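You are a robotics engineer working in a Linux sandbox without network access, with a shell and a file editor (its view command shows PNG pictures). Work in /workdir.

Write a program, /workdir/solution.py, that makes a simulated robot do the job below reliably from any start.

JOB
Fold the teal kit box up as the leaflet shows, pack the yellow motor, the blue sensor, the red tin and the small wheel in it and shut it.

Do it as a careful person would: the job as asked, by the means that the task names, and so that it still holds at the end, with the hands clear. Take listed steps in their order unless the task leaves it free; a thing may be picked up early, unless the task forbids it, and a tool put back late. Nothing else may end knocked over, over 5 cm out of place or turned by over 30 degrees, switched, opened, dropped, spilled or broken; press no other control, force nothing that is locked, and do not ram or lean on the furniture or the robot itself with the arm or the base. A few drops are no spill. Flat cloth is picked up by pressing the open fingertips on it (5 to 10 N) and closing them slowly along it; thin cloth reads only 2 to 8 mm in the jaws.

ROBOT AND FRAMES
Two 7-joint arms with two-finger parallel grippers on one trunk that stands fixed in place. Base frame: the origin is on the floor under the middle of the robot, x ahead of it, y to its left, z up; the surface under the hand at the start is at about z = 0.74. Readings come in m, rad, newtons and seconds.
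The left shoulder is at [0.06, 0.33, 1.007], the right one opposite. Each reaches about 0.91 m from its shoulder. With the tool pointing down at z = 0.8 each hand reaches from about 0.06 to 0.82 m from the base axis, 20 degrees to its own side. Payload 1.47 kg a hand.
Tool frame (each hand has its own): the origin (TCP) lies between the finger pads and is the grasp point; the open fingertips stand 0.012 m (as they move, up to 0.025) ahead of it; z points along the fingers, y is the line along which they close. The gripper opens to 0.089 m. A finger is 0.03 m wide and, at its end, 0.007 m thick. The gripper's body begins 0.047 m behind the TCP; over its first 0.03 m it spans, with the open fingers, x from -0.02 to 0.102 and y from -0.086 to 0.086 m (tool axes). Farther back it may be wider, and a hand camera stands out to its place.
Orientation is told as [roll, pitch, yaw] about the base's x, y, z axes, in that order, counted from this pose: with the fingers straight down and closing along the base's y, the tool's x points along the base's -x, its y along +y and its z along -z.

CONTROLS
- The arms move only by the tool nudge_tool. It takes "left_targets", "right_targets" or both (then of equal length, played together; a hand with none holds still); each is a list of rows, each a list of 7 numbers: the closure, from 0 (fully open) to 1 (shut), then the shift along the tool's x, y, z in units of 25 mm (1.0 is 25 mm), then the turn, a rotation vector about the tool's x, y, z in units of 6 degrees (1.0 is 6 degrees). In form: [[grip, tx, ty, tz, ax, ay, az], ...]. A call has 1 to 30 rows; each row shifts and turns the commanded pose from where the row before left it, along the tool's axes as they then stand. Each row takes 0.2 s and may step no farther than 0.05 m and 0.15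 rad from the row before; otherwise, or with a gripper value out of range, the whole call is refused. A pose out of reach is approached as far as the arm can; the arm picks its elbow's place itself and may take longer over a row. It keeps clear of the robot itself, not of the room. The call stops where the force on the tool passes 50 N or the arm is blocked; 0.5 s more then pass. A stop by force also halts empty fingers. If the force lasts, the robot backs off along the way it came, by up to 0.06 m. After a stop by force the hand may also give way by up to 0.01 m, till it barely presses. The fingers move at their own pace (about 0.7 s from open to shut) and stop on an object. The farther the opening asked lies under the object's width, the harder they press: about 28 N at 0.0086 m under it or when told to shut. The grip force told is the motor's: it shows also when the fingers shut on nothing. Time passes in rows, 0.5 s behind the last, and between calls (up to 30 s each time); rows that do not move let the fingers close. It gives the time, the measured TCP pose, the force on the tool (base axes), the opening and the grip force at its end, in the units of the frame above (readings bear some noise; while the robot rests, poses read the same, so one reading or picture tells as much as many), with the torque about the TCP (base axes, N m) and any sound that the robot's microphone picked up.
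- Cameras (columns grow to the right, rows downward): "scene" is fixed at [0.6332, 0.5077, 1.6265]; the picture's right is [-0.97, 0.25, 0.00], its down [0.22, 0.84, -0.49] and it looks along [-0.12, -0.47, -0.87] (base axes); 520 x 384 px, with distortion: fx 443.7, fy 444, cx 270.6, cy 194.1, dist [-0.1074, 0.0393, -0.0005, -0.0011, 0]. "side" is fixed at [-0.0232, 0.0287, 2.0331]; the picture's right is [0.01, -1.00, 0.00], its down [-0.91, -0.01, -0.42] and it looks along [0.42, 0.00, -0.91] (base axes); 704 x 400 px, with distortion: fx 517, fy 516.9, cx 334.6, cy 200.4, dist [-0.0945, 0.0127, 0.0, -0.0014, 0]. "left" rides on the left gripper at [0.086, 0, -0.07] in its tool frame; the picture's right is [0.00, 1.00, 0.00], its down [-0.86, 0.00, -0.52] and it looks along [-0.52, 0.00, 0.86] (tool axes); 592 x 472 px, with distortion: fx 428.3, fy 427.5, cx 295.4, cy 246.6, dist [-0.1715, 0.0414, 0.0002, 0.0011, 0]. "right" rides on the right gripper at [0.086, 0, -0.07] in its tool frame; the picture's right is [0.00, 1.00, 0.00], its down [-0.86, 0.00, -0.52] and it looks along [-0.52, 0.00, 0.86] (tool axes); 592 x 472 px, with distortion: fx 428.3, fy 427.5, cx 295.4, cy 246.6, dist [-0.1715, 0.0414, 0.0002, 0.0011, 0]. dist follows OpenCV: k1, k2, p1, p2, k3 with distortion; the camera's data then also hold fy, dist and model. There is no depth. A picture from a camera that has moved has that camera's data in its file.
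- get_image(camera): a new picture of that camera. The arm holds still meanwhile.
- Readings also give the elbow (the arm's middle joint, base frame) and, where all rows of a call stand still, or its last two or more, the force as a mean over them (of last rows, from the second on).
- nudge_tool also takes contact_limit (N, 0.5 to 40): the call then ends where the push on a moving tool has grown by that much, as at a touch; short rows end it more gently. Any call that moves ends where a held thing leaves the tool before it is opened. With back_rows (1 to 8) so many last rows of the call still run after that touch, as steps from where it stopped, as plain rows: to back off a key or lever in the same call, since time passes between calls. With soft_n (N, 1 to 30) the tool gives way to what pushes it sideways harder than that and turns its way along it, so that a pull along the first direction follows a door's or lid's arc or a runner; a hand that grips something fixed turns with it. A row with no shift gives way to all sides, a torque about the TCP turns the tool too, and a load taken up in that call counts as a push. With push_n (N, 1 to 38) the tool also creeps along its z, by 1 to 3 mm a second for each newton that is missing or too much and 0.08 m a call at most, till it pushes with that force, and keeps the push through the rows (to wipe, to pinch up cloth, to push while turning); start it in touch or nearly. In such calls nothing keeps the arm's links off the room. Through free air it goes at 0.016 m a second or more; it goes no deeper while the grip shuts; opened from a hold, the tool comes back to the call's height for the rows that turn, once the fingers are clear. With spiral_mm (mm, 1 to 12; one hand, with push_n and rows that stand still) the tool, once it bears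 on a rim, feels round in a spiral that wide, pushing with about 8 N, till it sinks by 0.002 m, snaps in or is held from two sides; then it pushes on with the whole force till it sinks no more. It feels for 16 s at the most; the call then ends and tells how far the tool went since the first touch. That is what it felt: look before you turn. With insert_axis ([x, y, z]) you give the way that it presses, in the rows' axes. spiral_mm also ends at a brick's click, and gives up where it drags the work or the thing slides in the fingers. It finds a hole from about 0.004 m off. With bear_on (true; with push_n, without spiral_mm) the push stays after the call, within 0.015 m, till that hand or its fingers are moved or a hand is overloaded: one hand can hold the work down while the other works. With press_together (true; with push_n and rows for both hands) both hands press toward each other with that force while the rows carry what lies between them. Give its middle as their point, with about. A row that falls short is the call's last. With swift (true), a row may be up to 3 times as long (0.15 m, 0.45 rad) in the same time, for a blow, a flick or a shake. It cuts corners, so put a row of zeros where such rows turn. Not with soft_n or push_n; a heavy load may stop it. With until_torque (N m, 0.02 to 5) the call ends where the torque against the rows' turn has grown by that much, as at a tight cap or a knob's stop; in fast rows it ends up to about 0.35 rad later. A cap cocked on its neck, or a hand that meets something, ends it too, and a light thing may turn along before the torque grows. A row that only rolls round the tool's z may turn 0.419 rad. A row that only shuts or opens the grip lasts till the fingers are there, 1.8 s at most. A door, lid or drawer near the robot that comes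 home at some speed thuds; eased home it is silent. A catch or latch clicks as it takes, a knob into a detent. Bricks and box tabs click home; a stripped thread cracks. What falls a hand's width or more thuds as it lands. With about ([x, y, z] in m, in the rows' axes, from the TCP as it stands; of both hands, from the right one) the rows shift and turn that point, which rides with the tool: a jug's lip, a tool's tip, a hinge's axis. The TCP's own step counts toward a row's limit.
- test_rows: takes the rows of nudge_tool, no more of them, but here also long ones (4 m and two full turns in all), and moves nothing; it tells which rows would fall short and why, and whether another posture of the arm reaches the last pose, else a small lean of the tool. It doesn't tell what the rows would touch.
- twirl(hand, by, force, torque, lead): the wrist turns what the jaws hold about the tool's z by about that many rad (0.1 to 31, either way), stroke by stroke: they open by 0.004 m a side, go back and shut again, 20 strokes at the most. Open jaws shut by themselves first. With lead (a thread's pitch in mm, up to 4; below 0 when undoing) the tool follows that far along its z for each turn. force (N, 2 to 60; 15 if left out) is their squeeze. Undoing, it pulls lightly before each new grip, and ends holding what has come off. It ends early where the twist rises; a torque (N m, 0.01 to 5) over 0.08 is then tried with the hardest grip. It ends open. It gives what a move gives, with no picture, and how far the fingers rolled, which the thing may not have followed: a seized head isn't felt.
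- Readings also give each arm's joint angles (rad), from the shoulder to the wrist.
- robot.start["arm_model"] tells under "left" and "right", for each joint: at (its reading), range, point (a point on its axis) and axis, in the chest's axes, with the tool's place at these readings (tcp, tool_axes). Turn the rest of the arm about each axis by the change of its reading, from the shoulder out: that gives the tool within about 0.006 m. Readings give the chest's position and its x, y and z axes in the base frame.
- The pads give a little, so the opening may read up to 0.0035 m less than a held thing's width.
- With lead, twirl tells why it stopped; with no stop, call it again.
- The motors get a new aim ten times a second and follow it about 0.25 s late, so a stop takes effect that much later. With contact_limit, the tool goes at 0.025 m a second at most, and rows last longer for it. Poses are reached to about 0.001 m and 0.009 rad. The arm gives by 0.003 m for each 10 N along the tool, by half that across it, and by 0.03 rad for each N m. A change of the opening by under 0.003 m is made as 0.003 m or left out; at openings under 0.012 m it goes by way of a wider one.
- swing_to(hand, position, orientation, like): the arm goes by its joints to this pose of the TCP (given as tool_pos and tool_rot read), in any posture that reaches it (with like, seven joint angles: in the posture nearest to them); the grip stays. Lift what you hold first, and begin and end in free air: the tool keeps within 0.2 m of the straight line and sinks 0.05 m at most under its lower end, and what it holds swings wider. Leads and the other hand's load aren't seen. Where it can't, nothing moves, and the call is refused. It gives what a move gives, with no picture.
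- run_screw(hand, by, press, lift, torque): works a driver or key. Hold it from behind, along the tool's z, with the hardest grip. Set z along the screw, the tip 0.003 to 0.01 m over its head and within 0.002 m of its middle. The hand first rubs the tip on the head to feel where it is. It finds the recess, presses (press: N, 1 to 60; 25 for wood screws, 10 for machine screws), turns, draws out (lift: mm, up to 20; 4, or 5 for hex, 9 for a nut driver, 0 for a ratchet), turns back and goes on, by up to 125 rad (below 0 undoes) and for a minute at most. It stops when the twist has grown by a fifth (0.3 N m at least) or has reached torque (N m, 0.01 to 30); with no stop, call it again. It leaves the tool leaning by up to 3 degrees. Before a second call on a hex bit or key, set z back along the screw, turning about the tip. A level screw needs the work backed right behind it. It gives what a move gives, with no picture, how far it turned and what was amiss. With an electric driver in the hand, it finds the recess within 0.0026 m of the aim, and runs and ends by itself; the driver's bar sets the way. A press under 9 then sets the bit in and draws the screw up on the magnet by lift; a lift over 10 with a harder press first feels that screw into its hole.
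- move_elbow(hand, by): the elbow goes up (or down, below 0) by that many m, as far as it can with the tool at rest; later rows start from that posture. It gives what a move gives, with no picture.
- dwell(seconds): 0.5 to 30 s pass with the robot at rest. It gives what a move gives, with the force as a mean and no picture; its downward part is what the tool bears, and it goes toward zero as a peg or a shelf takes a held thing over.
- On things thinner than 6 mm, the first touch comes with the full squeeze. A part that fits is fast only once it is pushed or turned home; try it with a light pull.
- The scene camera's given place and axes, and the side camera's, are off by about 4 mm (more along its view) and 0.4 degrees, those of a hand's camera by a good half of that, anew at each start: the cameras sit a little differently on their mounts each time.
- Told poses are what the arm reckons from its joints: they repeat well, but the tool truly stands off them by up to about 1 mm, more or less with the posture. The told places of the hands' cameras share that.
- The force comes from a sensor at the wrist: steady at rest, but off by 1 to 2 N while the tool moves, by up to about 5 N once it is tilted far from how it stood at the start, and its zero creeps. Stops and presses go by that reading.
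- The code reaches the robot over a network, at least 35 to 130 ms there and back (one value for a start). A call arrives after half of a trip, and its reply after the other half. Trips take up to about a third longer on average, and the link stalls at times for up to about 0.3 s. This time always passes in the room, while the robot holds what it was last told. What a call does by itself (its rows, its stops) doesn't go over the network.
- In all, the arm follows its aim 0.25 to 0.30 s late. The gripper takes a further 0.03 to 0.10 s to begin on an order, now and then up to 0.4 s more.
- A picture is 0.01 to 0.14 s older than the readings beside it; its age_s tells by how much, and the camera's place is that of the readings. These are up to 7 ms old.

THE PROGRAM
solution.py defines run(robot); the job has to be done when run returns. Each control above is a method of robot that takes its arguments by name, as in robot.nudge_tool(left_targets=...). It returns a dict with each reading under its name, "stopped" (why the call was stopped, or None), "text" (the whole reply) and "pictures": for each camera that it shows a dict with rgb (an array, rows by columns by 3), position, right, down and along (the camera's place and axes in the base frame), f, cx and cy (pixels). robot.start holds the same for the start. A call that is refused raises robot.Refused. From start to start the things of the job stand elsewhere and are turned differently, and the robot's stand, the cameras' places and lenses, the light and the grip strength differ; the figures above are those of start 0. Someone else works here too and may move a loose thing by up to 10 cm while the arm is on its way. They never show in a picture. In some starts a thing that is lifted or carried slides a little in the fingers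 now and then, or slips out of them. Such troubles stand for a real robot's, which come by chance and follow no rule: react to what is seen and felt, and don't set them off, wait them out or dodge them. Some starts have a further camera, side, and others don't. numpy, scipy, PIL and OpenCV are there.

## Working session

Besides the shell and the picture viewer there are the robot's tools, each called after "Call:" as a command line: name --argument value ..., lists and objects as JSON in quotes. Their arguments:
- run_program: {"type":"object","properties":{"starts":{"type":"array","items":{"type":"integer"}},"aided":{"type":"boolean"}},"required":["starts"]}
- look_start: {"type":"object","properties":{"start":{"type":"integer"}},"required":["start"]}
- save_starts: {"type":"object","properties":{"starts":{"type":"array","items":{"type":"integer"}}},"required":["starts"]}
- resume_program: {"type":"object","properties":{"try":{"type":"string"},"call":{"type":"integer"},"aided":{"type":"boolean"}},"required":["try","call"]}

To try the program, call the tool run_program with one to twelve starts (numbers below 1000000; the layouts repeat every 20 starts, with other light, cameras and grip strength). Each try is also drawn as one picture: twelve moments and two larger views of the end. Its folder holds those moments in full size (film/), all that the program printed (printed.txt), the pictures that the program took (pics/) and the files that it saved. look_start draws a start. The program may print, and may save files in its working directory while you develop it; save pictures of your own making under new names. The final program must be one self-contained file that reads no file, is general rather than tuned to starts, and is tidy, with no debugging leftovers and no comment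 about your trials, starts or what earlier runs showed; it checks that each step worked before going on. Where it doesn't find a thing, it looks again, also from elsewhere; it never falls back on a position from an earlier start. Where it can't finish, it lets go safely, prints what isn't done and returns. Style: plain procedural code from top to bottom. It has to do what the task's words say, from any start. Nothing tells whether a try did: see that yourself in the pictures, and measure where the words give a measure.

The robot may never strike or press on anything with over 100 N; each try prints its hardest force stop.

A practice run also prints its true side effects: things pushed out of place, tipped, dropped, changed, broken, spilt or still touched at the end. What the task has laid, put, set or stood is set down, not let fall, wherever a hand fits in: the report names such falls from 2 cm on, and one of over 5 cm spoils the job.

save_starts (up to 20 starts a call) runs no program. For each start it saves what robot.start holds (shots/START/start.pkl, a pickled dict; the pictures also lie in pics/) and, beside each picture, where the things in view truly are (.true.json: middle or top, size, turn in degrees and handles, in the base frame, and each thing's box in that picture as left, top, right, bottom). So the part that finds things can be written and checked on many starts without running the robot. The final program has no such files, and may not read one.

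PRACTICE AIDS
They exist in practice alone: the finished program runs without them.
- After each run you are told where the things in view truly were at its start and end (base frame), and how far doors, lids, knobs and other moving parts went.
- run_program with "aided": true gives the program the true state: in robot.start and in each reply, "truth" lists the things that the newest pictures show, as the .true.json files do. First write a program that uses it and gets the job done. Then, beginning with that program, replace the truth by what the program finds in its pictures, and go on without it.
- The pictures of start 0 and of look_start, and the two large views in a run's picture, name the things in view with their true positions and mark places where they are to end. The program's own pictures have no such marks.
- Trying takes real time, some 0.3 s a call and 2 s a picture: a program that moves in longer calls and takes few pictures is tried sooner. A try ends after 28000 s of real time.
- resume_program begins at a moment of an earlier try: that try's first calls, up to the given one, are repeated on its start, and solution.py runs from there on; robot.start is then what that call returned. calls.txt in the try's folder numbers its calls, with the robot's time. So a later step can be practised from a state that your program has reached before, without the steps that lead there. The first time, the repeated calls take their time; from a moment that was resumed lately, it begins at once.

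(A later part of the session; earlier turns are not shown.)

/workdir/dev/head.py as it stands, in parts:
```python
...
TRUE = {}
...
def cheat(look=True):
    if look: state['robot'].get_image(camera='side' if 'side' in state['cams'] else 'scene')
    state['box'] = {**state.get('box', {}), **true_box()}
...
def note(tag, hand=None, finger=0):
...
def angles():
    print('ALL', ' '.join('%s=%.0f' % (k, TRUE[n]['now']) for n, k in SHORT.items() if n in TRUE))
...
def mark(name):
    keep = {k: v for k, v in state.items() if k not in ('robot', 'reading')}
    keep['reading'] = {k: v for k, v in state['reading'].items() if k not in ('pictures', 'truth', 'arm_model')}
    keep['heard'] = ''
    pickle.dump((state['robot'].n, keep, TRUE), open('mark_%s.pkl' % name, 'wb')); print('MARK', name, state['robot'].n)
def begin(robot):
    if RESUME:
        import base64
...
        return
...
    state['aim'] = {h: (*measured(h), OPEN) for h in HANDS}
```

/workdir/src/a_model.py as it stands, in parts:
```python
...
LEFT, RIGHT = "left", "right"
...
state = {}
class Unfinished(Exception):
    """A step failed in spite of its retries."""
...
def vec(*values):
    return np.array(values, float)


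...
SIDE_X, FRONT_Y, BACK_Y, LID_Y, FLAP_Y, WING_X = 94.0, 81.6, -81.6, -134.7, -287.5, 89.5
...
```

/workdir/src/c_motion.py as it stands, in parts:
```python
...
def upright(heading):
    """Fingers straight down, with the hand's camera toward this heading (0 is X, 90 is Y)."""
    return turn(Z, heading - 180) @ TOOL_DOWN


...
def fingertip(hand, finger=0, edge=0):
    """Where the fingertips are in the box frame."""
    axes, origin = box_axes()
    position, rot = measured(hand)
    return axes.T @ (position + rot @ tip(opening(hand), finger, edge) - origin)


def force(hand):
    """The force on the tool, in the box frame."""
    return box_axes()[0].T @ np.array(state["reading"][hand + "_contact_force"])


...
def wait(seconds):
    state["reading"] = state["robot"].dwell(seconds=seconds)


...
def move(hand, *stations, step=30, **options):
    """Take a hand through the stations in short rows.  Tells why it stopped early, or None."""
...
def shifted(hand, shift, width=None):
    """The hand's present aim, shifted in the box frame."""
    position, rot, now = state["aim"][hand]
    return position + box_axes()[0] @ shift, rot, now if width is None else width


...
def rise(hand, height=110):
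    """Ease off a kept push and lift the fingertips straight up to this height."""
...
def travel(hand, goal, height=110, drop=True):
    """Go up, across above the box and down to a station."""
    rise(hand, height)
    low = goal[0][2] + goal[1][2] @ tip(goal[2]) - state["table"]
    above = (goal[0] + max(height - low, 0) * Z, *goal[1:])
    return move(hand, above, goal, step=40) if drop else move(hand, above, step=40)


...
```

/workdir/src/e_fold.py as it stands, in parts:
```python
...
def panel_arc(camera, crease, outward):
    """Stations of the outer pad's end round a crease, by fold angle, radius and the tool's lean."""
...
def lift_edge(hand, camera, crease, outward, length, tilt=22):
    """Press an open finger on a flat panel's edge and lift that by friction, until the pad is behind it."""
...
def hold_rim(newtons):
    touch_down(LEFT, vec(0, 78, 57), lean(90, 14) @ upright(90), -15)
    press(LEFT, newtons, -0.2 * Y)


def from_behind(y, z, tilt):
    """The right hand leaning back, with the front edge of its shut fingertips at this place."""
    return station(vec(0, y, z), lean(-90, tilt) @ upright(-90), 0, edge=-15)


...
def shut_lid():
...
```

```bash
cd /workdir && cat src/e_fold.py && cat dev/head.py dev/mk.py dev/t1.py dev/t3.py
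```

```text
# ---------------------------------------------------------------- folding

def panel_arc(camera, crease, outward):
    """Stations of the outer pad's end round a crease, by fold angle, radius and the tool's lean."""
    finger = 1 if cos(camera - 90 - outward) > 0 else -1

    def at(fold, radius, tilt, width=OPEN):
        place = crease + radius * (cos(fold) * toward(outward) + sin(fold) * Z)
        return station(place, lean(outward, tilt) @ upright(camera), width, finger)
    return at, finger


def lift_edge(hand, camera, crease, outward, length, tilt=22):
    """Press an open finger on a flat panel's edge and lift that by friction, until the pad is behind it."""
    at, finger = panel_arc(camera, crease + 10 * Z, outward)
    travel(hand, at(0, length + 7, 3))
    move(hand, shifted(hand, -15 * Z), step=2, contact_limit=2)
    crease = vec(*crease[:2], fingertip(hand, finger)[2] - 0.3)
    at, _ = panel_arc(camera, crease, outward)
    move(hand, at(0, length + 6, 3), at(0, length - 5, 3), step=2)
    radius, reached = length - 5, 0
    for fold, newtons in ((0, 10), (7, 13), (15, 16), (27, 16)):
        move(hand, *[at(a, radius, 3) for a in np.linspace(reached, fold, 5)[1:]])
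        reached = fold
        for _ in range(2):
            missing = newtons - np.hypot(force(hand) @ toward(outward), force(hand)[2] * (fold > 0))
            if missing > 1 and radius > length - 17:
                radius -= min(missing / STIFFNESS, 4)
                move(hand, at(fold, radius, 3), step=1.5)
        fold == 27 and note("lift%d r%.1f" % (fold, radius - length), hand, finger)
    move(hand, *[at(a, np.interp(a, (45, 70), (radius, length - 10)), np.interp(a, (40, 70), (3, tilt)))
                 for a in np.linspace(30, 70, 14)], step=6)
    note("up", hand, finger)


def fold_flat_panel(hand, camera, crease, outward, length, angle):
    """Lift a panel and hold it folded to this angle; its crease keeps three fifths of that."""
    lift_edge(hand, camera, crease, outward, length)
    at, finger = panel_arc(camera, crease + 1.3 * Z, outward)
    radius, aim = length - 9, angle - 5
    move(hand, *[at(fold, radius, 22) for fold in np.linspace(75, aim, 14)], step=8)
    for _ in range(10):
        wait(3)
        reached = fingertip(hand, finger) - crease - 1.3 * Z
        missing = angle - np.degrees(np.arctan2(reached[2], reached @ toward(outward)))
        note("over %.0f %.1f" % (aim, missing), hand, finger)
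        if missing < 1:
            break
        aim += np.clip(min(0.7 * missing, 15 - np.linalg.norm(force(hand))), 0, 6)
        move(hand, at(aim, radius, 22), step=2)
    wait(15)
    note("over", hand, finger)
    move(hand, *[at(fold, radius, 22) for fold in np.linspace(aim, 50, 10)], step=10)
    rise(hand)
    note("rest")


def fold_side(side, hand):
    own = OWN_SIDE[hand]
    travel(hand, station(vec(side * 100, own * 150, 130), upright(90 * own), OPEN))
    hold_down(OTHER[hand], -side * 30, -own * 28)
    fold_flat_panel(hand, 90 * own, vec(side * SIDE_X, own * 35, 0), 90 - side * 90, 53.3, 152)
    rise(OTHER[hand])


def carry_box(hand, place, rot, goal):
    """Pinch a standing wall and slide the box to the goal."""
    travel(hand, station(place, rot, 50))
    move(hand, station(place, rot, 0))
    set_grip(hand, 0)
    note("pinch", hand)
    state["box"].update(goal)
    move(hand, station(place + Z, rot, 0), step=8)
    note("carried", hand)
    set_grip(hand, 40)
    rise(hand)


def fold_ear(hand, side, end):
    """Sweep the shut fingertips round an ear's crease, low down, until it lies near its side wall."""
    def at(fold):
        along, normal = vec(-side * sin(fold), end * cos(fold), 0), vec(side * cos(fold), end * sin(fold), 0)
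        place = vec(side * (SIDE_X + 1), end * 79, 14) + 40 * along \
            + (1.3 + 15 * abs(cos(fold)) + 7 * abs(sin(fold))) * normal
        rot = lean(90 - 90 * side, np.interp(fold, (60, 160), (0, -8))) @ lean(90 * end, 24 * max(sin(fold), 0))
        return station(place, rot @ upright(0), 0)
    travel(hand, at(-62), 85)
    move(hand, *[at(fold) for fold in np.linspace(-50, 40, 10)], step=8)
    note("ear40", hand)
    move(hand, *[at(fold) for fold in np.linspace(50, 160, 12)], step=8)
    note("ear", hand)
    wait(3)
    move(hand, *[at(fold) for fold in np.linspace(150, 60, 8)], step=12)
    rise(hand, 85)
    note("rest")


def square_side(hand, side, end):
    """Push a side wall upright; its crease's friction then keeps it at the steep end of its play."""
    at, finger = panel_arc(90 * end, vec(side * SIDE_X, end * 45, 1.3), 90 - 90 * side)
    travel(hand, at(50, 52, 10), 85)
    move(hand, *[at(fold, 44, 10) for fold in (60, 75, 90)], step=5)
    note("square", hand, finger)
    move(hand, at(75, 46, 10), at(55, 52, 10), step=3)
    rise(hand, 85)
    note("rest")


def raise_front_wall():
    lift_edge(LEFT, 0, vec(0, 138.5, 0), 90, 55.5)
    at, _ = panel_arc(0, vec(0, FRONT_Y, 1.3), 90)
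    move(LEFT, *[at(fold, np.interp(fold, (35, 70), (86, 93)), 22) for fold in np.linspace(35, 105, 18)], step=9)
    note("wall", LEFT, -1)
    move(LEFT, *[at(fold, 95, 22) for fold in np.linspace(100, 45, 8)], step=14)
    note("rest")
    rise(LEFT, 125)


def roll_inner_wall():
    def at(y, z, tilt, outer_y):
        return station(vec(45, y, z), lean(90, tilt) @ upright(0), (outer_y - y) / cos(tilt), 1)

    def over(fold):
        y = np.interp(fold, (40, 65, 85, 135, 180), (85, 84, 93, 87, 77)) - 42 * sin(fold) + 1.3 * cos(fold)
        z = np.interp(fold, (140, 180), (60, 57)) + 42 * cos(fold) + 1.3 * sin(fold)
        return at(y, z, np.interp(fold, (80, 150), (30, 0)), max(y + 40, 90) if fold < 90 else np.interp(fold, (90, 135, 180), (90, 88, 84)))
    rising = [(FRONT_Y + 94 * cos(fold), 94 * sin(fold)) for fold in np.linspace(40, 100, 13)]
    travel(LEFT, at(178, 58, 30, 222), 125)
    move(LEFT, *[at(y, z, 30, y + 44) for y, z in rising], step=9)
    note("wall", LEFT, 1)
    move(LEFT, *[over(fold) for fold in np.linspace(40, 180, 19)], step=4)
    note("roll", LEFT, 1)
    move(LEFT, station(vec(50, 78.6, 17), lean(0, 10) @ upright(0), 0))
    set_grip(LEFT, 0)
    note("pinch", LEFT)


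def click_tabs():
    """With the doubled wall pinched by the left hand, press its rim until the tabs click into their slots."""
    state["heard"] = ""
    touch_down(RIGHT, vec(-62, 77, 60), lean(180, 20) @ upright(-90))
    press(RIGHT, 36, -0.25 * Y)
    note("press", RIGHT)
    for _ in range(6):
        if "click" in state["heard"] or force(LEFT)[2] > 32:
            break
        move(LEFT, shifted(LEFT, -4 * Z), step=1)
        note("down", LEFT)
    wait(2)
    note("click", RIGHT)
    rise(RIGHT)
    return "click" in state["heard"]


def fold_lid_panel(camera, crease, outward, length, angle):
    lift_edge(RIGHT, camera, crease, outward, length, 0 if outward == 180 else 22)
    at, finger = panel_arc(camera, crease + 1.3 * Z, outward)
    radius, aim = length - 9, angle

    def arc(fold):
        return at(fold, radius, 0 if outward == 180 else 22, np.interp(fold, (70, 100), (OPEN, 32)))
    move(RIGHT, *[arc(fold) for fold in np.linspace(75, aim, 14)], step=8)
    for _ in range(10):
        wait(3)
        reached = fingertip(RIGHT, finger) - crease - 1.3 * Z
        missing = angle - np.degrees(np.arctan2(reached[2], reached @ toward(outward)))
        note("over %.0f %.1f" % (aim, missing), RIGHT, finger)
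        if missing < 1:
            break
        aim += np.clip(min(0.7 * missing, 15 - np.linalg.norm(force(RIGHT))), 0, 6)
        move(RIGHT, arc(aim), step=2)
    wait(15)
    note("over", RIGHT, finger)
    move(RIGHT, *[arc(fold) for fold in np.linspace(aim, 70, 10)], step=10)
    rise(RIGHT)
    note("rest")


def hold_rim(newtons):
    touch_down(LEFT, vec(0, 78, 57), lean(90, 14) @ upright(90), -15)
    press(LEFT, newtons, -0.2 * Y)


def from_behind(y, z, tilt):
    """The right hand leaning back, with the front edge of its shut fingertips at this place."""
    return station(vec(0, y, z), lean(-90, tilt) @ upright(-90), 0, edge=-15)


def raise_back_wall():
    """Lift the lid by its far end, slide down behind it and push the back wall upright."""
    length = LID_Y - FLAP_Y + 1.5
    travel(RIGHT, from_behind(FLAP_Y - 10, 12, 3))
    move(RIGHT, shifted(RIGHT, -17 * Z), step=2, contact_limit=2)
    low = fingertip(RIGHT, edge=-15)[2] - 0.3

    def at(fold, radius, tilt):
        return from_behind(LID_Y - radius * cos(fold), low + radius * sin(fold), tilt)
    move(RIGHT, at(0, length + 8, 3), at(0, length - 5, 3), step=2)
    note("edge", RIGHT)
    move(RIGHT, *[at(fold, length - 5, 3) for fold in np.linspace(2, 42, 21)], step=8)
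    state['robot'].get_image(camera='side'); note("lift", RIGHT)
    move(RIGHT, at(45, length - 12, 15), at(47, length - 22, 35), step=4)
    for row in ((-215, 95, 48), (-180, 75, 50), (-152, 62, 46), (-118, 50, 38), (-98, 42, 28), (-78, 42, 15)):
        move(RIGHT, from_behind(*row), step=5, contact_limit=15)
        state['robot'].get_image(camera='side'); note("wall", RIGHT)
        if np.linalg.norm(force(RIGHT)) > 14: raise Unfinished()
    wait(15)
    move(RIGHT, from_behind(-98, 42, 28), from_behind(-125, 45, 32), from_behind(-175, 75, 32), step=5)
    note("rest")
    rise(RIGHT, 220)


def shut_lid():
    def at(wall, lid, along):
        slope = wall + lid
        return from_behind(BACK_Y - 53.1 * cos(wall) - along * cos(slope) - 1.5 * sin(slope),
                           1.3 + 53.1 * sin(wall) + along * sin(slope) - 1.5 * cos(slope), max(108 - slope, 15))
    travel(RIGHT, from_behind(-215, 110, 45), 220)
    for row in ((45, 18, 50), (60, 28, 50), (75, 33, 50), (93, 36, 50), (93, 43, 51), (93, 50, 53), (93, 60, 57), (93, 68, 63), (92, 76, 75), (91, 84, 95), (90, 91, 115)):
        move(RIGHT, at(*row), step=4)
        state['robot'].get_image(camera='side'); note("shut", RIGHT)
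        if np.linalg.norm(force(RIGHT)) > 15: break

import pickle
np.set_printoptions(precision=1, suppress=True, linewidth=200)
TRUE = {}
SHORT = {'left side':'fs','right side':'ns','left front ear':'ffe','right front ear':'nfe','left back ear':'fbe','right back ear':'nbe','front wall':'fw','wall top':'rim','inner wall':'in','back wall':'bw','lid':'lid','lid flap':'flap','left lid wing':'fwi','right lid wing':'nwi'}
class Spy:
    def __init__(s, robot, n): s.r = robot; s.n = n; s.start = robot.start; s.Refused = robot.Refused; s.see(robot.start)
    def see(s, r):
        for t in r.get('truth') or []: TRUE[t['name'].replace('teal kit box ', '')] = dict(t, n=s.n)
    def __getattr__(s, name):
        def call(**kw):
            r = getattr(s.r, name)(**kw); s.n += 1; s.see(r)
            if name not in ('get_image', 'test_rows'):
                for l in r['text'].split('\n'):
                    if not any(l.startswith(k) for k in ('t:', 'left_', 'right_', 'chest', 'truth', 'stops so far')) and 'joints allow' not in l and 'as much as was asked' not in l and not ('contact_limit' in kw and "row's line" in l) and 'push_n' not in kw: print('  |%d' % s.n, l[:170])
            return r
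        return call
def true_box():
    b = TRUE['teal kit box']; A = [(0, 0)]; B = [np.array(b['centre'][:2]) * 1000]
    for n, k in {'back wall': (0, -81.6), 'front wall': (0, 81.6), 'left side': (94, 0.9), 'right side': (-94, 0.9)}.items():
        if n in TRUE and TRUE[n]['n'] == b['n'] and 'pivot' in TRUE[n]: A.append(k); B.append(np.array(TRUE[n]['pivot'][:2]) * 1000)
    A = np.array(A, float); B = np.array(B); a = A - A.mean(0); c = B - B.mean(0)
    yaw = np.degrees(np.arctan2((a[:, 0] * c[:, 1] - a[:, 1] * c[:, 0]).sum(), (a * c).sum())) if len(A) > 3 else (b['yaw'] % 360) - 180
    o = B.mean(0) - turn(Z, yaw)[:2, :2] @ A.mean(0)
    return dict(x=o[0], y=o[1], yaw=yaw)
def cheat(look=True):
    if look: state['robot'].get_image(camera='side' if 'side' in state['cams'] else 'scene')
    state['box'] = {**state.get('box', {}), **true_box()}
QUIET = set()
def note(tag, hand=None, finger=0):
    if tag in QUIET: return
    s = '%d %s' % (state['robot'].n, tag)
    if hand: s += ' %s%s F%s o%.0f' % (hand[0], fingertip(hand, finger), force(hand), opening(hand))
    if 'teal kit box' in TRUE:
        t = true_box(); b = state['box']
        s += ' d(%.0f,%.0f,%.0f)' % (t['x'] - b['x'], t['y'] - b['y'], t['yaw'] - b['yaw'])
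        if TRUE['teal kit box']['tilt']: s += ' TILT%g' % TRUE['teal kit box']['tilt']
        for n, k in SHORT.items():
            if n in TRUE and abs(TRUE[n]['now'] - state['shown'].get(k, 0)) > 1.4:
                s += ' %s=%.0f' % (k, TRUE[n]['now']); state['shown'][k] = TRUE[n]['now']
    print(s)
def angles():
    print('ALL', ' '.join('%s=%.0f' % (k, TRUE[n]['now']) for n, k in SHORT.items() if n in TRUE))
def joints(h): print(h, np.round(state['reading'][h + '_joint angles'], 1).tolist())
def mark(name):
    keep = {k: v for k, v in state.items() if k not in ('robot', 'reading')}
    keep['reading'] = {k: v for k, v in state['reading'].items() if k not in ('pictures', 'truth', 'arm_model')}
    keep['heard'] = ''
    pickle.dump((state['robot'].n, keep, TRUE), open('mark_%s.pkl' % name, 'wb')); print('MARK', name, state['robot'].n)
def begin(robot):
    if RESUME:
        import base64
        n, keep, T = pickle.loads(base64.b64decode(RESUME)); TRUE.update(T); state.update(keep); state['robot'] = Spy(robot, n); state['shown'] = {}; state.setdefault('carrying', False); state.setdefault('pressing', {})
        return
    state.update(robot=Spy(robot, 0), reading=robot.start, table=740.0, heard='', carrying=False, pressing={}, shown={}, cams=list(robot.start['pictures']))
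    state['aim'] = {h: (*measured(h), OPEN) for h in HANDS}
#!/usr/bin/env python3
"""mk.py tail [try mark]: build solution.py from src + dev/head + dev/tail"""
import sys,glob,base64,pickle
src=''.join(open(f).read() for f in sorted(glob.glob('/workdir/src/*.py')))
res='None'
if len(sys.argv)>2:
    f=glob.glob(f'/workdir/runs/{sys.argv[2]}*/**/mark_{sys.argv[3]}.pkl',recursive=True)[0]
    d=open(f,'rb').read(); res=repr(base64.b64encode(d).decode()); print('try',f.split('/')[3],'call',pickle.loads(d)[0])
code=src+'\nRESUME='+res+'\n'+open('/workdir/dev/head.py').read()+open(f'/workdir/dev/{sys.argv[1]}.py').read()
compile(code,'solution.py','exec'); open('/workdir/solution.py','w').write(code)
def run(robot):
    begin(robot); cheat(False); QUIET.update(['up', 'ear40', 'pinch', 'carried'])
    swing(LEFT, (vec(380, 260, 990), upright(90), OPEN))
    swing(RIGHT, station(vec(0, -60, 200), upright(-90), OPEN))
    fold_side(NEAR, LEFT); cheat()
    travel(RIGHT, station(vec(0, -200, 130), upright(-90), 0))
    carry_box(LEFT, vec(-SIDE_X, 0, 30), upright(90), dict(x=295 + 172, y=-100, yaw=0)); cheat(); mark('near')
    fold_side(FAR, RIGHT); cheat(); mark('far')
    travel(LEFT, station(vec(0, 200, 130), upright(0), 0))
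    hold_down(RIGHT, 0, -60)
    for side in (NEAR, FAR):
        fold_ear(LEFT, side, 1)
    cheat(); mark('ears')
    for side in (NEAR, FAR):
        square_side(LEFT, side, 1)
    cheat(); mark('square'); QUIET.discard('pinch')
    raise_front_wall(); cheat(); mark('raised')
    roll_inner_wall(); angles(); mark('pinch')
    set_grip(LEFT, 30); set_grip(LEFT, 30); rise(LEFT); rise(LEFT); note('free'); cheat()
def run(robot):
    begin(robot); state['pressing'][LEFT] = vec(-0.3, 0.36, -1)
    hold_rim(30); note('hold', LEFT)
    raise_back_wall(); rise(LEFT); cheat(); note('x'); mark('back')
    hold_rim(20); note('rim', LEFT, 0)
    shut_lid(); state['robot'].get_image(camera='side'); angles(); wait(5); mark('shut')
    rise(RIGHT); rise(LEFT); wait(10); cheat(); angles()
```

```bash
cd /workdir && cat src/b_vision.py && ls runs | tail -8 && tail -c 1500 runs/034_start0/solution.py && ls start0/pics shots/0 shots/0/pics
```

```text
# ---------------------------------------------------------------- pictures

def prepare(picture):
    """A picture freed of lens distortion, with its camera and its colour masks."""
    lens = np.array([[picture["f"], 0, picture["cx"]],
                     [0, picture.get("fy", picture["f"]), picture["cy"]], [0, 0, 1]])
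    dist = np.array(picture.get("dist", np.zeros(5)), float)
    rgb = cv2.undistort(np.ascontiguousarray(picture["rgb"]), lens, dist)
    r, g, b = cv2.split(cv2.GaussianBlur(rgb.astype(np.float32), (0, 0), 0.8) + 1)
    teal = (g > 1.25 * r) & (b > 0.65 * g) & (b < 1.45 * g) & (g > r + 10)
    wood = (r > 1.03 * g) & (r < 1.6 * g) & (g > 1.08 * b) & (g < 2.2 * b) & (r > 40)
    speck = np.ones((3, 3), np.uint8)
    return {"rgb": (r, g, b), "lens": lens, "place": 1000 * np.array(picture["position"], float),
            "axes": np.array([picture["right"], picture["down"], picture["along"]], float),
            "teal": cv2.morphologyEx(teal.astype(np.uint8), cv2.MORPH_OPEN, speck),
            "wood": cv2.morphologyEx(wood.astype(np.uint8), cv2.MORPH_OPEN, speck)}


def project(view, points):
    local = (points - view["place"]) @ view["axes"].T
    local[..., 2] = np.maximum(local[..., 2], 1)
    return (local / local[..., 2:]) @ view["lens"][:2].T


def sample(image, pixels):
    """Values of an image at these pixels; zero outside it."""
    grid = np.clip(pixels, -9, 9999).astype(np.float32).reshape(-1, pixels.shape[-2], 2)
    values = cv2.remap(image.astype(np.float32), grid, None, cv2.INTER_LINEAR)
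    return values.reshape(pixels.shape[:-1])


MAP_X, MAP_Y = (50, 950), (-700, 650)


def from_above(view, image, cell, height=0):
    """An image laid out on a level plane: rows run along the base's x, columns along its y."""
    x, y = np.meshgrid(np.arange(*MAP_X, cell), np.arange(*MAP_Y, cell), indexing="ij")
    return sample(image, project(view, np.dstack([x, y, np.full(x.shape, state["table"] + height)])))


def search_blank(views, cell=4):
    """Rough place of the flat blank, and the share of it that was seen."""
    teal = sum(from_above(v, v["teal"], cell) for v in views)
    wood = sum(from_above(v, v["wood"], cell) for v in views)
    evidence = ((teal - wood) / np.maximum(teal + wood, 1)).astype(np.float32)
    half = 360 // cell
    evidence = cv2.copyMakeBorder(evidence, half, half, half, half, cv2.BORDER_CONSTANT)
    best = (-1, None)
    for yaw in range(-180, 180, 4):
        shape = np.zeros((2 * half + 1, 2 * half + 1), np.uint8)
        for *_, outline in PANELS.values():
            corners = np.array(outline) @ turn(Z, yaw)[:2, :2].T / cell + half
            cv2.fillPoly(shape, [np.round(corners[:, ::-1]).astype(np.int32)], 1)
        margin = cv2.dilate(shape, np.ones((9, 9), np.uint8)) - shape
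        pattern = shape.astype(np.float32) - margin
        _, score, _, (col, row) = cv2.minMaxLoc(cv2.matchTemplate(evidence, pattern, cv2.TM_CCORR))
        score /= shape.sum() + margin.sum()
        if score > best[0]:
            best = (score, {"x": MAP_X[0] + row * cell, "y": MAP_Y[0] + col * cell, "yaw": yaw})
    return best[1], best[0]


def outline_points(step=6):
    """Points along the edges of both faces of every panel, each with a neighbour on its edge."""
    points = {}
    for name, (*_, outline) in PANELS.items():
        rows = []
        for a, b in zip(np.array(outline), np.roll(outline, -1, 0)):
            length = np.linalg.norm(b - a)
            count = int(length // step)
            for along in (np.arange(count) + 0.5) / max(count, 1):
                at = a + (b - a) * along
                rows += [[(*at, z), (*(at + (b - a) / length), z)] for z in (0, CARD)]
        points[name] = np.array(rows)
    return points


OUTLINES = outline_points()


def place_model(box, points):
    """Base-frame places of points given on the panels of the flat blank."""
    rot, origin = box_axes(box)
    frames = panel_frames(box)
    return [(points[name] @ frames[name][0].T + frames[name][1]) @ rot.T + origin for name in points]


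def draw_model(view, box):
    """The mask that the box would cover in a view."""
    corners = {name: np.array([[(*c, 0), (*c, CARD)] for c in panel[3]]) for name, panel in PANELS.items()}
    mask = np.zeros(view["teal"].shape, np.uint8)
    for panel in place_model(box, corners):
        pixels = np.round(np.clip(project(view, panel), -9999, 9999) * 16).astype(np.int32)
        faces = [pixels[:, 0], pixels[:, 1]] + list(np.concatenate([pixels, np.roll(pixels, -1, 0)[:, ::-1]], 1))
        for face in faces:
            cv2.fillPoly(mask, [np.ascontiguousarray(face)], 1, shift=4)
    return mask


def match_edges(view, box, reach):
    """For the model's silhouette points: their numbers, normals and the card's edge seen along these."""
    pixels = project(view, np.concatenate(place_model(box, OUTLINES)))
    at, tangent = pixels[:, 0], pixels[:, 1] - pixels[:, 0]
    normal = tangent[:, ::-1] * [1, -1] / (np.linalg.norm(tangent, axis=1, keepdims=True) + 1e-9)
    mask = draw_model(view, box)
    normal *= np.sign(sample(mask, at - 2 * normal) - sample(mask, at + 2 * normal))[:, None]
    size = view["teal"].shape[::-1]
    clear = (sample(mask, at + 1.6 * normal) < 0.3) & (sample(mask, at + 7 * normal) < 0.1)
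    other_face = at.reshape(-1, 2, 2)[:, ::-1].reshape(-1, 2)
    outermost = np.sum((at - other_face) * normal, 1) > 0
    index = np.flatnonzero(clear & outermost & np.all((at > 6) & (at < np.subtract(size, 6)), 1))
    if len(index) == 0:
        return index, np.zeros((0, 2)), np.zeros((0, 2))
    at, normal = at[index], normal[index]
    steps = np.arange(-reach - 4, reach + 4.1, 0.5)
    line = at[:, None] + steps[:, None] * normal[:, None]
    r, g, _ = view["rgb"]
    teal, wood, redness = sample(view["teal"], line), sample(view["wood"], line), sample(r - g, line)
    crossing = (teal[:, :-16] > 0.5) & (wood[:, 16:] > 0.5)
    slope = (redness[:, 9:-7] - redness[:, 7:-9]) * crossing
    peak = np.argmax(slope * (1 - 0.5 * np.abs(steps[8:-8]) / reach), 1)
    weight = np.maximum(slope, 0) * (np.abs(np.arange(slope.shape[1]) - peak[:, None]) <= 3)
    offset = weight @ steps[8:-8] / (weight.sum(1) + 1e-9)
    seen = slope.max(1) > 2
    return index[seen], normal[seen], (at + offset[:, None] * normal)[seen]


def fit_box(views, box, free):
    """Fit the model to the card's edges.  free: name -> how far that value may be off.

    Returns the fitted box and the number of edge points that agree with it."""
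    names, spread = list(free), np.array(list(free.values()), float)
    first = np.array([box.get(name, 0) for name in names], float)
    values = first

    def misfit(trial):
        points = np.concatenate(place_model({**box, **dict(zip(names, trial))}, OUTLINES))[:, 0]
        errors = [np.sum((project(view, points[index]) - seen) * normal, 1)
                  for view, (index, normal, seen) in zip(views, matches)]
        return np.concatenate(errors + [2 * (trial - first) / spread])

    for reach in (24, 16, 10, 6, 4):
        matches = [match_edges(view, {**box, **dict(zip(names, values))}, reach) for view in views]
        values = least_squares(misfit, values, loss="cauchy", f_scale=reach / 4, x_scale=spread,
                               max_nfev=8).x
    agreeing = int(np.sum(np.abs(misfit(values)[:-len(names)]) < 2.5))
    return {**box, **dict(zip(names, map(float, values)))}, agreeing


def find_table_edge(views, cell=3):
    """The base x of the table's near edge, or None."""
    votes = []
    for view in views:
        wood = from_above(view, view["wood"], cell)
        light = from_above(view, view["rgb"][1], cell)
        known = from_above(view, np.maximum(view["wood"], view["teal"]), cell)
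        inside = from_above(view, cv2.erode((view["rgb"][1] > 2).astype(np.uint8), np.ones((5, 5))), cell)
        step = (wood[4:] > 0.5) & (wood[2:-2] > 0.5) & (known[1:-3] <= 0.5) & (known[:-4] < 0.5) \
            & (inside[:-4] > 0.9) & (light[:-4] < 0.8 * light[4:])
        votes.append(step.sum(1))
    votes = np.convolve(np.sum(votes, 0), np.ones(3), "same")
    votes[(500 - MAP_X[0]) // cell:] = 0
    return MAP_X[0] + cell * (np.argmax(votes) + 1.5) if votes.max() > 40 else None

031_start0
032_start0
033_start0
034_start0
035_start0
036_start0
037_start0
038_start0
t in ('robot', 'reading')}
    keep['reading'] = {k: v for k, v in state['reading'].items() if k not in ('pictures', 'truth', 'arm_model')}
    keep['heard'] = ''
    pickle.dump((state['robot'].n, keep, TRUE), open('mark_%s.pkl' % name, 'wb')); print('MARK', name, state['robot'].n)
def begin(robot):
    if RESUME:
        import base64
        n, keep, T = pickle.loads(base64.b64decode(RESUME)); TRUE.update(T); state.update(keep); state['robot'] = Spy(robot, n); state['shown'] = {}; state.setdefault('carrying', False)
        return
    state.update(robot=Spy(robot, 0), reading=robot.start, table=740.0, heard='', carrying=False, shown={}, cams=list(robot.start['pictures']))
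    state['aim'] = {h: (*measured(h), OPEN) for h in HANDS}
def run(robot):
    begin(robot); QUIET.update(['up', 'ear40'])
    roll_inner_wall(); print(click_tabs()); mark('click')
    state['box'].update(y=0.0)
    move(LEFT, station(vec(50, 78.6, 17), lean(0, 10) @ upright(0), 0), step=8); cheat(); note('slid', LEFT); print(state['box'])
    for side in (NEAR, FAR):
        fold_ear(RIGHT, side, -1)
    travel(RIGHT, station(vec(0, -300, 130), upright(-90), OPEN))
    set_grip(LEFT, 40); rise(LEFT); cheat(); mark('backears')
    hold_down(LEFT, 0, -160, crosswise=True)
    fold_lid_panel(-90, vec(WING_X, -238, 0), 0, 45.5, 152)
    fold_lid_panel(-90, vec(-WING_X, -238, 0), 180, 45.5, 152); cheat(); mark('wings')
    fold_lid_panel(0, vec(0, FLAP_Y, 0), -90, 44.5, 163); cheat(); mark('flap'); angles()
shots/0:
pics
start.pkl

shots/0/pics:
000_left.json
000_left.png
000_left.true.json
000_right.json
000_right.png
000_right.true.json
000_scene.json
000_scene.png
000_scene.true.json
000_side.json
000_side.png
000_side.true.json

start0/pics:
000_left.json
000_left.png
000_right.json
000_right.png
000_scene.json
000_scene.png
000_side.json
000_side.png
```

View /workdir/start0/pics/000_scene.png

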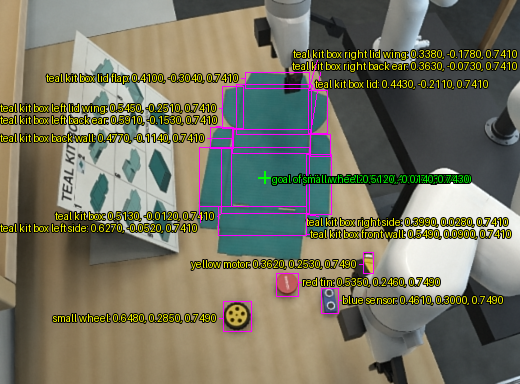

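```bash
cd /workdir && ls runs/038_start0 runs/038_start0/pics | head -40; cat runs/038_start0/printed.txt | tail -20; echo; cat runs/036_start0/printed.txt | tail -30; grep -n "def raise_back_wall" -A32 runs/036_start0/solution.py
```

```text
runs/038_start0:
calls.txt
film
film.png
mark_back.pkl
mark_shut.pkl
pics
printed.txt
solution.py

runs/038_start0/pics:
262_side.json
262_side.png
273_side.json
273_side.png
277_side.json
277_side.png
279_side.json
279_side.png
281_side.json
281_side.png
283_side.json
283_side.png
285_side.json
285_side.png
287_side.json
287_side.png
294_side.json
294_side.png
300_side.json
300_side.png
302_side.json
302_side.png
304_side.json
304_side.png
307_side.json
307_side.png
309_side.json
309_side.png
311_side.json
240 wall r[   1.1 -111.4   36.1] F[ 0.5 -0.8  0.6] o0 d(2,10,1) lid=17 flap=128
242 wall r[  1.3 -92.8  39.2] F[ 0.2 -0.4  0.3] o0 d(2,10,1)
244 rest d(2,10,1) lid=12 flap=81
248 x d(0,0,0)
MARK back 248
251 rim l[-0.1 91.  52.7] F[-2.2  2.3 22.3] o0 d(0,-0,-0)
254 shut r[  -0.2 -153.2   72. ] F[ 0.5  0.2 -0.1] o0 d(0,0,-0)
256 shut r[   0.6 -125.3   92.8] F[ 0.2 -0.4 -0.1] o0 d(0,-0,0) lid=14
258 shut r[  0.2 -95.3  96.7] F[ 0.3 -0.5  0.2] o0 d(0,-1,-0)
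260 shut r[ -0.1 -62.5  90.5] F[ 0.3 -0.1  0.1] o0 d(0,-1,-0)
262 shut r[ -0.2 -58.1  87.4] F[ 0.4 -0.3  0. ] o0 d(0,-1,-0)
264 shut r[ -0.2 -51.7  84.1] F[ 0.1 -0.5  0.1] o0 d(0,-1,-0)
266 shut r[ -0.5 -42.4  78.1] F[ 0.2 -0.3  0.2] o0 d(0,-1,-0)
268 shut r[  0.2 -33.6  73. ] F[ 0.2 -0.2  0.2] o0 d(0,-1,-0)
270 shut r[  0.5 -21.   68.4] F[ 0.1 -0.4 -0.1] o0 d(0,-1,-0)
272 shut r[-0.3 -0.1 60.6] F[ 0.4 -0.4 -0.2] o0 d(0,-1,-0)
274 shut r[-0.3 19.2 50.3] F[ 0.1 -0.2 -0.1] o0 d(0,-1,-0)
ALL fs=91 ns=90 ffe=90 nfe=90 fbe=91 nbe=90 fw=90 rim=79 in=100 bw=-0 lid=14 flap=82 fwi=90 nwi=89
MARK shut 276
ALL fs=91 ns=90 ffe=90 nfe=90 fbe=91 nbe=90 fw=90 rim=79 in=100 bw=-1 lid=14 flap=82 fwi=90 nwi=89

224 hold l[ 1.2 91.6 52.3] F[-0.7  4.8 31.2] o0 d(-1,-0,-0) fs=91 ns=90 ffe=90 nfe=90 fbe=91 nbe=90 fw=90 rim=79 in=100 flap=100 fwi=90 nwi=89
227 edge r[   0.2 -288.5    0.3] F[ 1.2 -6.2  0.2] o89 d(-1,-1,-0)
228 lift r[   0.1 -242.3  125.3] F[ 0.6 -1.5  0.1] o89 d(-1,-1,0) lid=26
229 under r[   0.1 -211.7  109.6] F[ 0.7 -0.5  0. ] o89 d(-1,-1,-0) bw=10 lid=43
231 wall r[  -0.4 -166.4  146.9] F[ 0.2 -1.1 -0.7] o89 d(-1,-1,-0) bw=20 lid=55
233 wall r[  -0.1 -111.3  167.2] F[ 0.8 -1.3 -0.2] o89 d(-1,-1,0) lid=69
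235 wall r[ -0.2 -70.6 172.3] F[-2.5 -7.6  5.9] o89 d(-1,-1,0) TILT1 fbe=93 lid=82
237 wall r[  1.4 -44.6 172.6] F[ -3.8 -12.4  12.3] o86 d(0,0,0) TILT12 fbe=100 rim=83 in=96
239 rest d(1,-3,1) fbe=142 lid=42
244 x d(0,0,0) fbe=92
MARK back 244
247 rim l[ 0.1 91.2 52.6] F[-0.9  1.7 21.7] o0 d(-0,-0,-0)
249 up r[  0.1 -98.4 162.7] F[ 0.5 -0.9  0. ] o0 d(-0,-0,-0) bw=36 lid=71
250 shut r[  3.7 -67.5 167.9] F[ -5.8 -17.3  18. ] o0 d(2,1,1) TILT3 bw=40 lid=75
  |251 stopped in row 6 (right hand): the force on the tool passed its limit at 53 N (the readings are from after the stop); the commanded pose is now the measured one
251 shut r[ 10.8 -55.6 172.3] F[ 0.4 -2.7  2.2] o0 d(8,7,3) TILT5
  |252 stopped in row 12 (right hand): the force on the tool passed its limit at 56 N (the readings are from after the stop); the commanded pose is now the measured one
252 shut r[ 16.9 -31.6 156. ] F[ 0.8 -0.7 -0.2] o0 d(1,154,1) fbe=95 nbe=93 bw=23 lid=50
253 shut r[-0.8  4.8 99.7] F[ 0.3 -0.6  0.1] o0 d(-0,169,1) fbe=91 nbe=90 lid=52
254 shut r[-1.3 11.8 78.2] F[ 0.5 -0.8  1.1] o0 d(-1,202,0) TILT5 bw=14 lid=59
255 shut r[-0.6 14.9 60.8] F[ 0.3 -0.6  0.4] o0 d(-0,235,0) TILT8 bw=16 lid=46
256 shut r[-0.4 15.4 52.2] F[ 0.2 -0.3  0.2] o0 d(-0,246,0) TILT8 lid=42
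ALL fs=91 ns=89 ffe=90 nfe=90 fbe=91 nbe=90 fw=90 rim=82 in=97 bw=16 lid=42 flap=100 fwi=90 nwi=89
MARK shut 258
ALL fs=91 ns=89 ffe=90 nfe=90 fbe=91 nbe=90 fw=90 rim=82 in=97 bw=20 lid=43 flap=100 fwi=90 nwi=89
631:def raise_back_wall():
632-    """Lift the lid by its far end, and with it the back wall."""
633-    length = BACK_Y - FLAP_Y + 1.5
634-    at, finger = panel_arc(0, vec(0, BACK_Y, 10), -90)
635-    travel(RIGHT, at(0, length + 8, 3))
636-    move(RIGHT, shifted(RIGHT, -15 * Z), step=2, contact_limit=2)
637-    at, _ = panel_arc(0, vec(0, BACK_Y, fingertip(RIGHT, finger)[2] - 0.3), -90)
638-    move(RIGHT, at(0, length + 7, 3), at(0, length - 4, 3), step=2)
639-    note("edge", RIGHT, finger)
640-    move(RIGHT, *[at(fold, length - 5, np.interp(fold, (12, 38), (3, 48))) for fold in np.linspace(2, 38, 19)], step=8)
641-    note("lift", RIGHT, finger)
642-    move(RIGHT, at(40, 170, 52), step=8)
643-    note("under", RIGHT, finger)
644-    for part in ((45, 50, 55, 60), (65, 70, 75, 80), (85, 90, 95), (100, 104)):
645-        move(RIGHT, *[at(fold, 170, np.interp(fold, (40, 70), (52, 30))) for fold in part], step=12)
646-        state['robot'].get_image(camera='side'); note("wall", RIGHT, finger)
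647-    wait(15)
648-    move(RIGHT, *[at(fold, 170, np.interp(fold, (40, 70), (52, 30))) for fold in np.linspace(100, 45, 12)], step=10)
649-    note("rest")
650-    move(RIGHT, at(45, 235, 45))
651-    rise(RIGHT, 220)
652-
653-
654-def hold_rim(newtons):
655-    touch_down(LEFT, vec(0, 78, 57), lean(90, 14) @ upright(90), -15)
656-    press(LEFT, newtons, -0.2 * Y)
657-
658-
659-def shut_lid():
660-    def at(place, fold):
661-        place = place + 1.5 * vec(0, -sin(fold), -cos(fold))
662-        return station(place, lean(-90, max(100 - fold, 15)) @ upright(-90), 0, edge=-15)
663-    rising = [at(vec(0, BACK_Y - 165 * cos(fold), 165 * sin(fold)), fold) for fold in np.linspace(35, 90, 12)]
```

```bash
cd /workdir && python3 - <<'E'
import re
s=open('src/e_fold.py').read()
a=s.index('def raise_back_wall'); b=s.index('def shut_lid')
s=s[:a]+'''def lift_lid():
    """Lift the lid by its far end until its crease keeps it off the table."""
    length = BACK_Y - FLAP_Y + 1.5
    at, finger = panel_arc(0, vec(0, BACK_Y, 10), -90)
    travel(RIGHT, at(0, length + 8, 3))
    move(RIGHT, shifted(RIGHT, -15 * Z), step=2, contact_limit=2)
    at, _ = panel_arc(0, vec(0, BACK_Y, fingertip(RIGHT, finger)[2] - 0.3), -90)
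    move(RIGHT, at(0, length + 7, 3), at(0, length - 4, 3), step=2)
    note("edge", RIGHT, finger)
    move(RIGHT, *[at(fold, length - 5, np.interp(fold, (12, 38), (3, 48))) for fold in np.linspace(2, 38, 19)], step=8)
    note("lift", RIGHT, finger)
    arc = [at(fold, 170, np.interp(fold, (40, 70), (52, 30))) for fold in np.linspace(40, 65, 6)]
    move(RIGHT, *arc, step=10)
    state['robot'].get_image(camera='side'); note("up", RIGHT, finger)
    wait(10)
    move(RIGHT, *arc[::-1], at(25, 180, 52), at(20, 240, 45), step=10)
    state['robot'].get_image(camera='side'); note("rest")


def raise_back_wall():
    """Get under the lid, slide down behind it and push the back wall upright."""
    move(RIGHT, from_behind(-330, 90, 35))
    move(RIGHT, from_behind(-305, 25, 35))
    for row in ((-262, 35, 40), (-245, 60, 46), (-215, 95, 48), (-180, 75, 50), (-152, 62, 46), (-118, 50, 38), (-98, 42, 28), (-78, 42, 15)):
        move(RIGHT, from_behind(*row), step=5, contact_limit=15)
        state['robot'].get_image(camera='side'); note("wall", RIGHT)
        if np.linalg.norm(force(RIGHT)) > 14: raise Unfinished()
    wait(15)
    move(RIGHT, from_behind(-98, 42, 28), from_behind(-125, 45, 32), from_behind(-175, 75, 32), step=5)
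    note("rest")
    rise(RIGHT, 220)


'''+s[b:]
open('src/e_fold.py','w').write(s)
E
cat > dev/t3.py <<'E'
def run(robot):
    begin(robot); state['pressing'][LEFT] = vec(-0.3, 0.36, -1)
    hold_rim(30); note('hold', LEFT)
    lift_lid(); mark('lifted')
    raise_back_wall(); rise(LEFT); cheat(); note('x'); mark('back')
    hold_rim(20); note('rim', LEFT, 0)
    shut_lid(); state['robot'].get_image(camera='side'); angles(); wait(5); mark('shut')
    rise(RIGHT); rise(LEFT); wait(10); cheat(); angles()
E
python3 dev/mk.py t3 034 flap
```

```text
try 034_start0 call 218
```

Call:
resume_program --try "034_start0" --call 218 --aided true

```text
start 0: the program ran to its end; ended at 640 s after 72 calls; force stops 0; side effects: none; picture: runs/039_start0/film.png
truly, at the start (base frame, m): teal kit box middle [0.513, -0.012, 0.741], turned 161.0 degrees; yellow motor middle [0.362, 0.253, 0.749], turned -110.0 degrees; teal kit box inside top [0.512, -0.014, 0.743], turned 161.0 degrees; blue sensor middle [0.461, 0.3, 0.749], turned -99.0 degrees; red tin middle [0.535, 0.246, 0.749], turned -95.0 degrees; small wheel middle [0.648, 0.285, 0.749], turned -108.0 degrees; teal kit box back wall middle [0.477, -0.114, 0.741], turned to -0.0 degrees (shut 90.0, open 0.0); teal kit box right back ear middle [0.363, -0.073, 0.741], turned to 0.0 degrees (shut 90.0, open 0.0); teal kit box lid middle [0.443, -0.211, 0.741], turned to 0.0 degrees (shut 90.0, open 0.0); teal kit box right side middle [0.399, 0.028, 0.741], turned to 0.0 degrees (shut 90.0, open 0.0); teal kit box right lid wing middle [0.338, -0.178, 0.741], turned to 0.0 degrees (shut 90.0, open 0.0); teal kit box left back ear middle [0.591, -0.153, 0.741], turned to 0.0 degrees (shut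 90.0, open 0.0); teal kit box left side middle [0.627, -0.052, 0.741], turned to 0.0 degrees (shut 90.0, open 0.0); teal kit box left lid wing middle [0.545, -0.251, 0.741], turned to 0.0 degrees (shut 90.0, open 0.0); teal kit box front wall middle [0.549, 0.09, 0.741], turned to -0.0 degrees (shut 90.0, open 0.0); teal kit box lid flap middle [0.41, -0.304, 0.741], turned to 0.0 degrees (shut 90.0, open 0.0)
truly, at the end (base frame, m): teal kit box middle [0.466, -0.001, 0.742], turned -180.0 degrees; yellow motor middle [0.362, 0.253, 0.749], turned -110.0 degrees; teal kit box inside top [0.466, -0.002, 0.743], turned -180.0 degrees; blue sensor middle [0.461, 0.3, 0.749], turned -99.0 degrees; red tin middle [0.535, 0.246, 0.749], turned -95.0 degrees; small wheel middle [0.648, 0.285, 0.749], turned -108.0 degrees; teal kit box wall top middle [0.465, 0.078, 0.795], turned to 79.1 degrees (shut 90.0, open 0.0); teal kit box inner wall middle [0.465, 0.074, 0.77], turned to 100.0 degrees (shut 90.0, open 0.0); teal kit box front wall middle [0.465, 0.081, 0.768], turned to 89.6 degrees (shut 90.0, open 0.0); teal kit box right front ear middle [0.401, 0.078, 0.768], turned to 89.6 degrees (shut 90.0, open 0.0); teal kit box left front ear middle [0.53, 0.078, 0.767], turned to 89.6 degrees (shut 90.0, open 0.0); teal kit box left side middle [0.559, 0.0, 0.768], turned to 91.0 degrees (shut 90.0, open 0.0); teal kit box right side middle [0.371, -0.001, 0.768], turned to 89.6 degrees (shut 90.0, open 0.0); teal kit box left back ear middle [0.53, -0.078, 0.768], turned to 91.2 degrees (shut 90.0, open 0.0); teal kit box right back ear middle [0.401, -0.079, 0.768], turned to 90.0 degrees (shut 90.0, open 0.0); teal kit box back wall middle [0.466, -0.109, 0.742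], turned to -0.3 degrees (shut 90.0, open 0.0)
truly, parts that move: teal kit box back wall turns from 90 (shut) to 0 (open) degrees: -0 at the start, -0.5 to -0 on the way, -0.3 at the end; teal kit box right back ear turns from 90 (shut) to 0 (open) degrees: 0 at the start, 0 to 90.1 on the way, 90 at the end; teal kit box lid turns from 90 (shut) to 0 (open) degrees: 0 at the start, 0 to 8.6 on the way, 7.3 at the end; teal kit box right side turns from 90 (shut) to 0 (open) degrees: 0 at the start, 0 to 89.7 on the way, 89.6 at the end; teal kit box right lid wing turns from 90 (shut) to 0 (open) degrees: 0 at the start, 0 to 88.9 on the way, 88.8 at the end; teal kit box left back ear turns from 90 (shut) to 0 (open) degrees: 0 at the start, 0 to 91.4 on the way, 91.2 at the end; teal kit box left side turns from 90 (shut) to 0 (open) degrees: 0 at the start, 0 to 91.1 on the way, 91 at the end; teal kit box left lid wing turns from 90 (shut) to 0 (open) degrees: 0 at the start, 0 to 90 on the way, 89.9 at the end
224 hold l[ 1.5 91.2 52.2] F[-1.9  4.  33.3] o0 d(-1,-1,0) fs=91 ns=90 ffe=90 nfe=90 fbe=91 nbe=90 fw=90 rim=79 in=100 flap=100 fwi=90 nwi=89
227 edge r[   0.2 -288.7    0.2] F[-0.2 -5.7  0.8] o89 d(-1,-1,0)
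228 lift r[   0.3 -241.8  124.1] F[0.5 0.3 0. ] o88 d(-1,-1,0) lid=5
230 up r[   0.9 -153.7  153. ] F[ 0.7 -0.1  0. ] o88 d(-1,-1,0)
233 rest d(-1,-1,-0)
MARK lifted 233
237 wall r[   0.9 -274.2   25.6] F[ 0.8 -1.2  0.7] o0 d(-1,-1,-0) flap=136
239 wall r[   0.  -255.6   49.6] F[ 0.7 -1.4  0.3] o0 d(-1,-1,-0) flap=130
241 wall r[  -0.2 -225.    83.2] F[ 0.6  0.1 -0.3] o0 d(-1,-1,-0) flap=100
243 wall r[  -0.3 -189.7   63.3] F[ 1.  -0.   0.1] o0 d(-1,-1,-0)
245 wall r[   0.2 -161.9   51. ] F[ 0.6  0.2 -0.1] o0 d(-1,-1,-0)
247 wall r[  -0.1 -130.2   40.4] F[ 1.  -0.8  0.5] o0 d(-1,-1,-0) lid=9 flap=126
249 wall r[   0.2 -111.2   34.8] F[ 0.1 -0.1 -0.1] o0 d(-1,-1,-0)
251 wall r[  0.6 -92.5  37.4] F[ 0.1 -0.3  0. ] o0 d(-1,-1,-0)
253 rest d(-1,-2,-0) flap=100
257 x d(0,0,0)
MARK back 257
260 rim l[ 0.7 91.2 52.4] F[-1.2  2.3 21.8] o0 d(1,0,0)
263 shut r[  -0.7 -153.    72.8] F[0.6 0.2 0. ] o0 d(1,0,0)
265 shut r[   0.  -124.2   93.2] F[ 0.2 -0.1  0. ] o0 d(1,-0,0)
267 shut r[ -0.  -95.3  97.2] F[ 0.4 -0.5  0. ] o0 d(1,-0,0)
269 shut r[ -0.1 -62.8  91.5] F[ 0.4 -0.2  0.1] o0 d(1,-0,0)
271 shut r[ -0.2 -57.7  88.2] F[ 0.3 -0.3  0.2] o0 d(1,-0,0)
273 shut r[ -0.1 -51.6  84.4] F[ 0.2 -0.3  0.1] o0 d(1,-0,0)
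275 shut r[  0.1 -42.6  79. ] F[ 0.1 -0.2  0. ] o0 d(1,-0,0)
277 shut r[  0.1 -34.   73.8] F[ 0.4 -0.1  0.2] o0 d(1,-0,0)
279 shut r[ -0.2 -21.   69.1] F[ 0.5 -0.2  0.1] o0 d(1,-0,0)
281 shut r[ 0.5 -0.6 61.1] F[ 0.1 -0.5  0. ] o0 d(1,-0,0)
283 shut r[ 0.5 18.5 50.8] F[ 0.  -0.3  0.1] o0 d(1,-0,0)
ALL fs=91 ns=90 ffe=90 nfe=90 fbe=91 nbe=90 fw=90 rim=79 in=100 bw=-0 lid=7 flap=100 fwi=90 nwi=89
MARK shut 285
ALL fs=91 ns=90 ffe=90 nfe=90 fbe=91 nbe=90 fw=90 rim=79 in=100 bw=-0 lid=7 flap=100 fwi=90 nwi=89
```

```bash
cd /workdir && python3 - <<'E'
s=open('src/e_fold.py').read()
s=s.replace('def lift_edge(hand, camera, crease, outward, length, tilt=22):','def lift_edge(hand, camera, crease, outward, length, tilt=22, most=16):')
s=s.replace('missing = newtons - np.hypot','missing = min(newtons, most) - np.hypot')
a=s.index('def lift_lid'); b=s.index('def raise_back_wall')
s=s[:a]+'''def lift_lid():
    """Lift the lid by its far end until its crease keeps it off the table."""
    crease, length = vec(0, LID_Y, 0), LID_Y - FLAP_Y + 1.5
    lift_edge(RIGHT, 0, crease, -90, length, most=8)
    at, finger = panel_arc(0, crease, -90)
    move(RIGHT, at(80, length - 10, 22), step=8)
    state['robot'].get_image(camera='side'); note("up", RIGHT, finger)
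    wait(10)
    move(RIGHT, *[at(fold, length - 10, 22) for fold in np.linspace(75, 40, 6)], at(25, length + 25, 22), step=10)
    state['robot'].get_image(camera='side'); note("rest")
    if TRUE['lid']['now'] < 18: raise Unfinished()


'''+s[b:]
open('src/e_fold.py','w').write(s)
E
python3 dev/mk.py t3 034 flap
```

```text
try 034_start0 call 218
```

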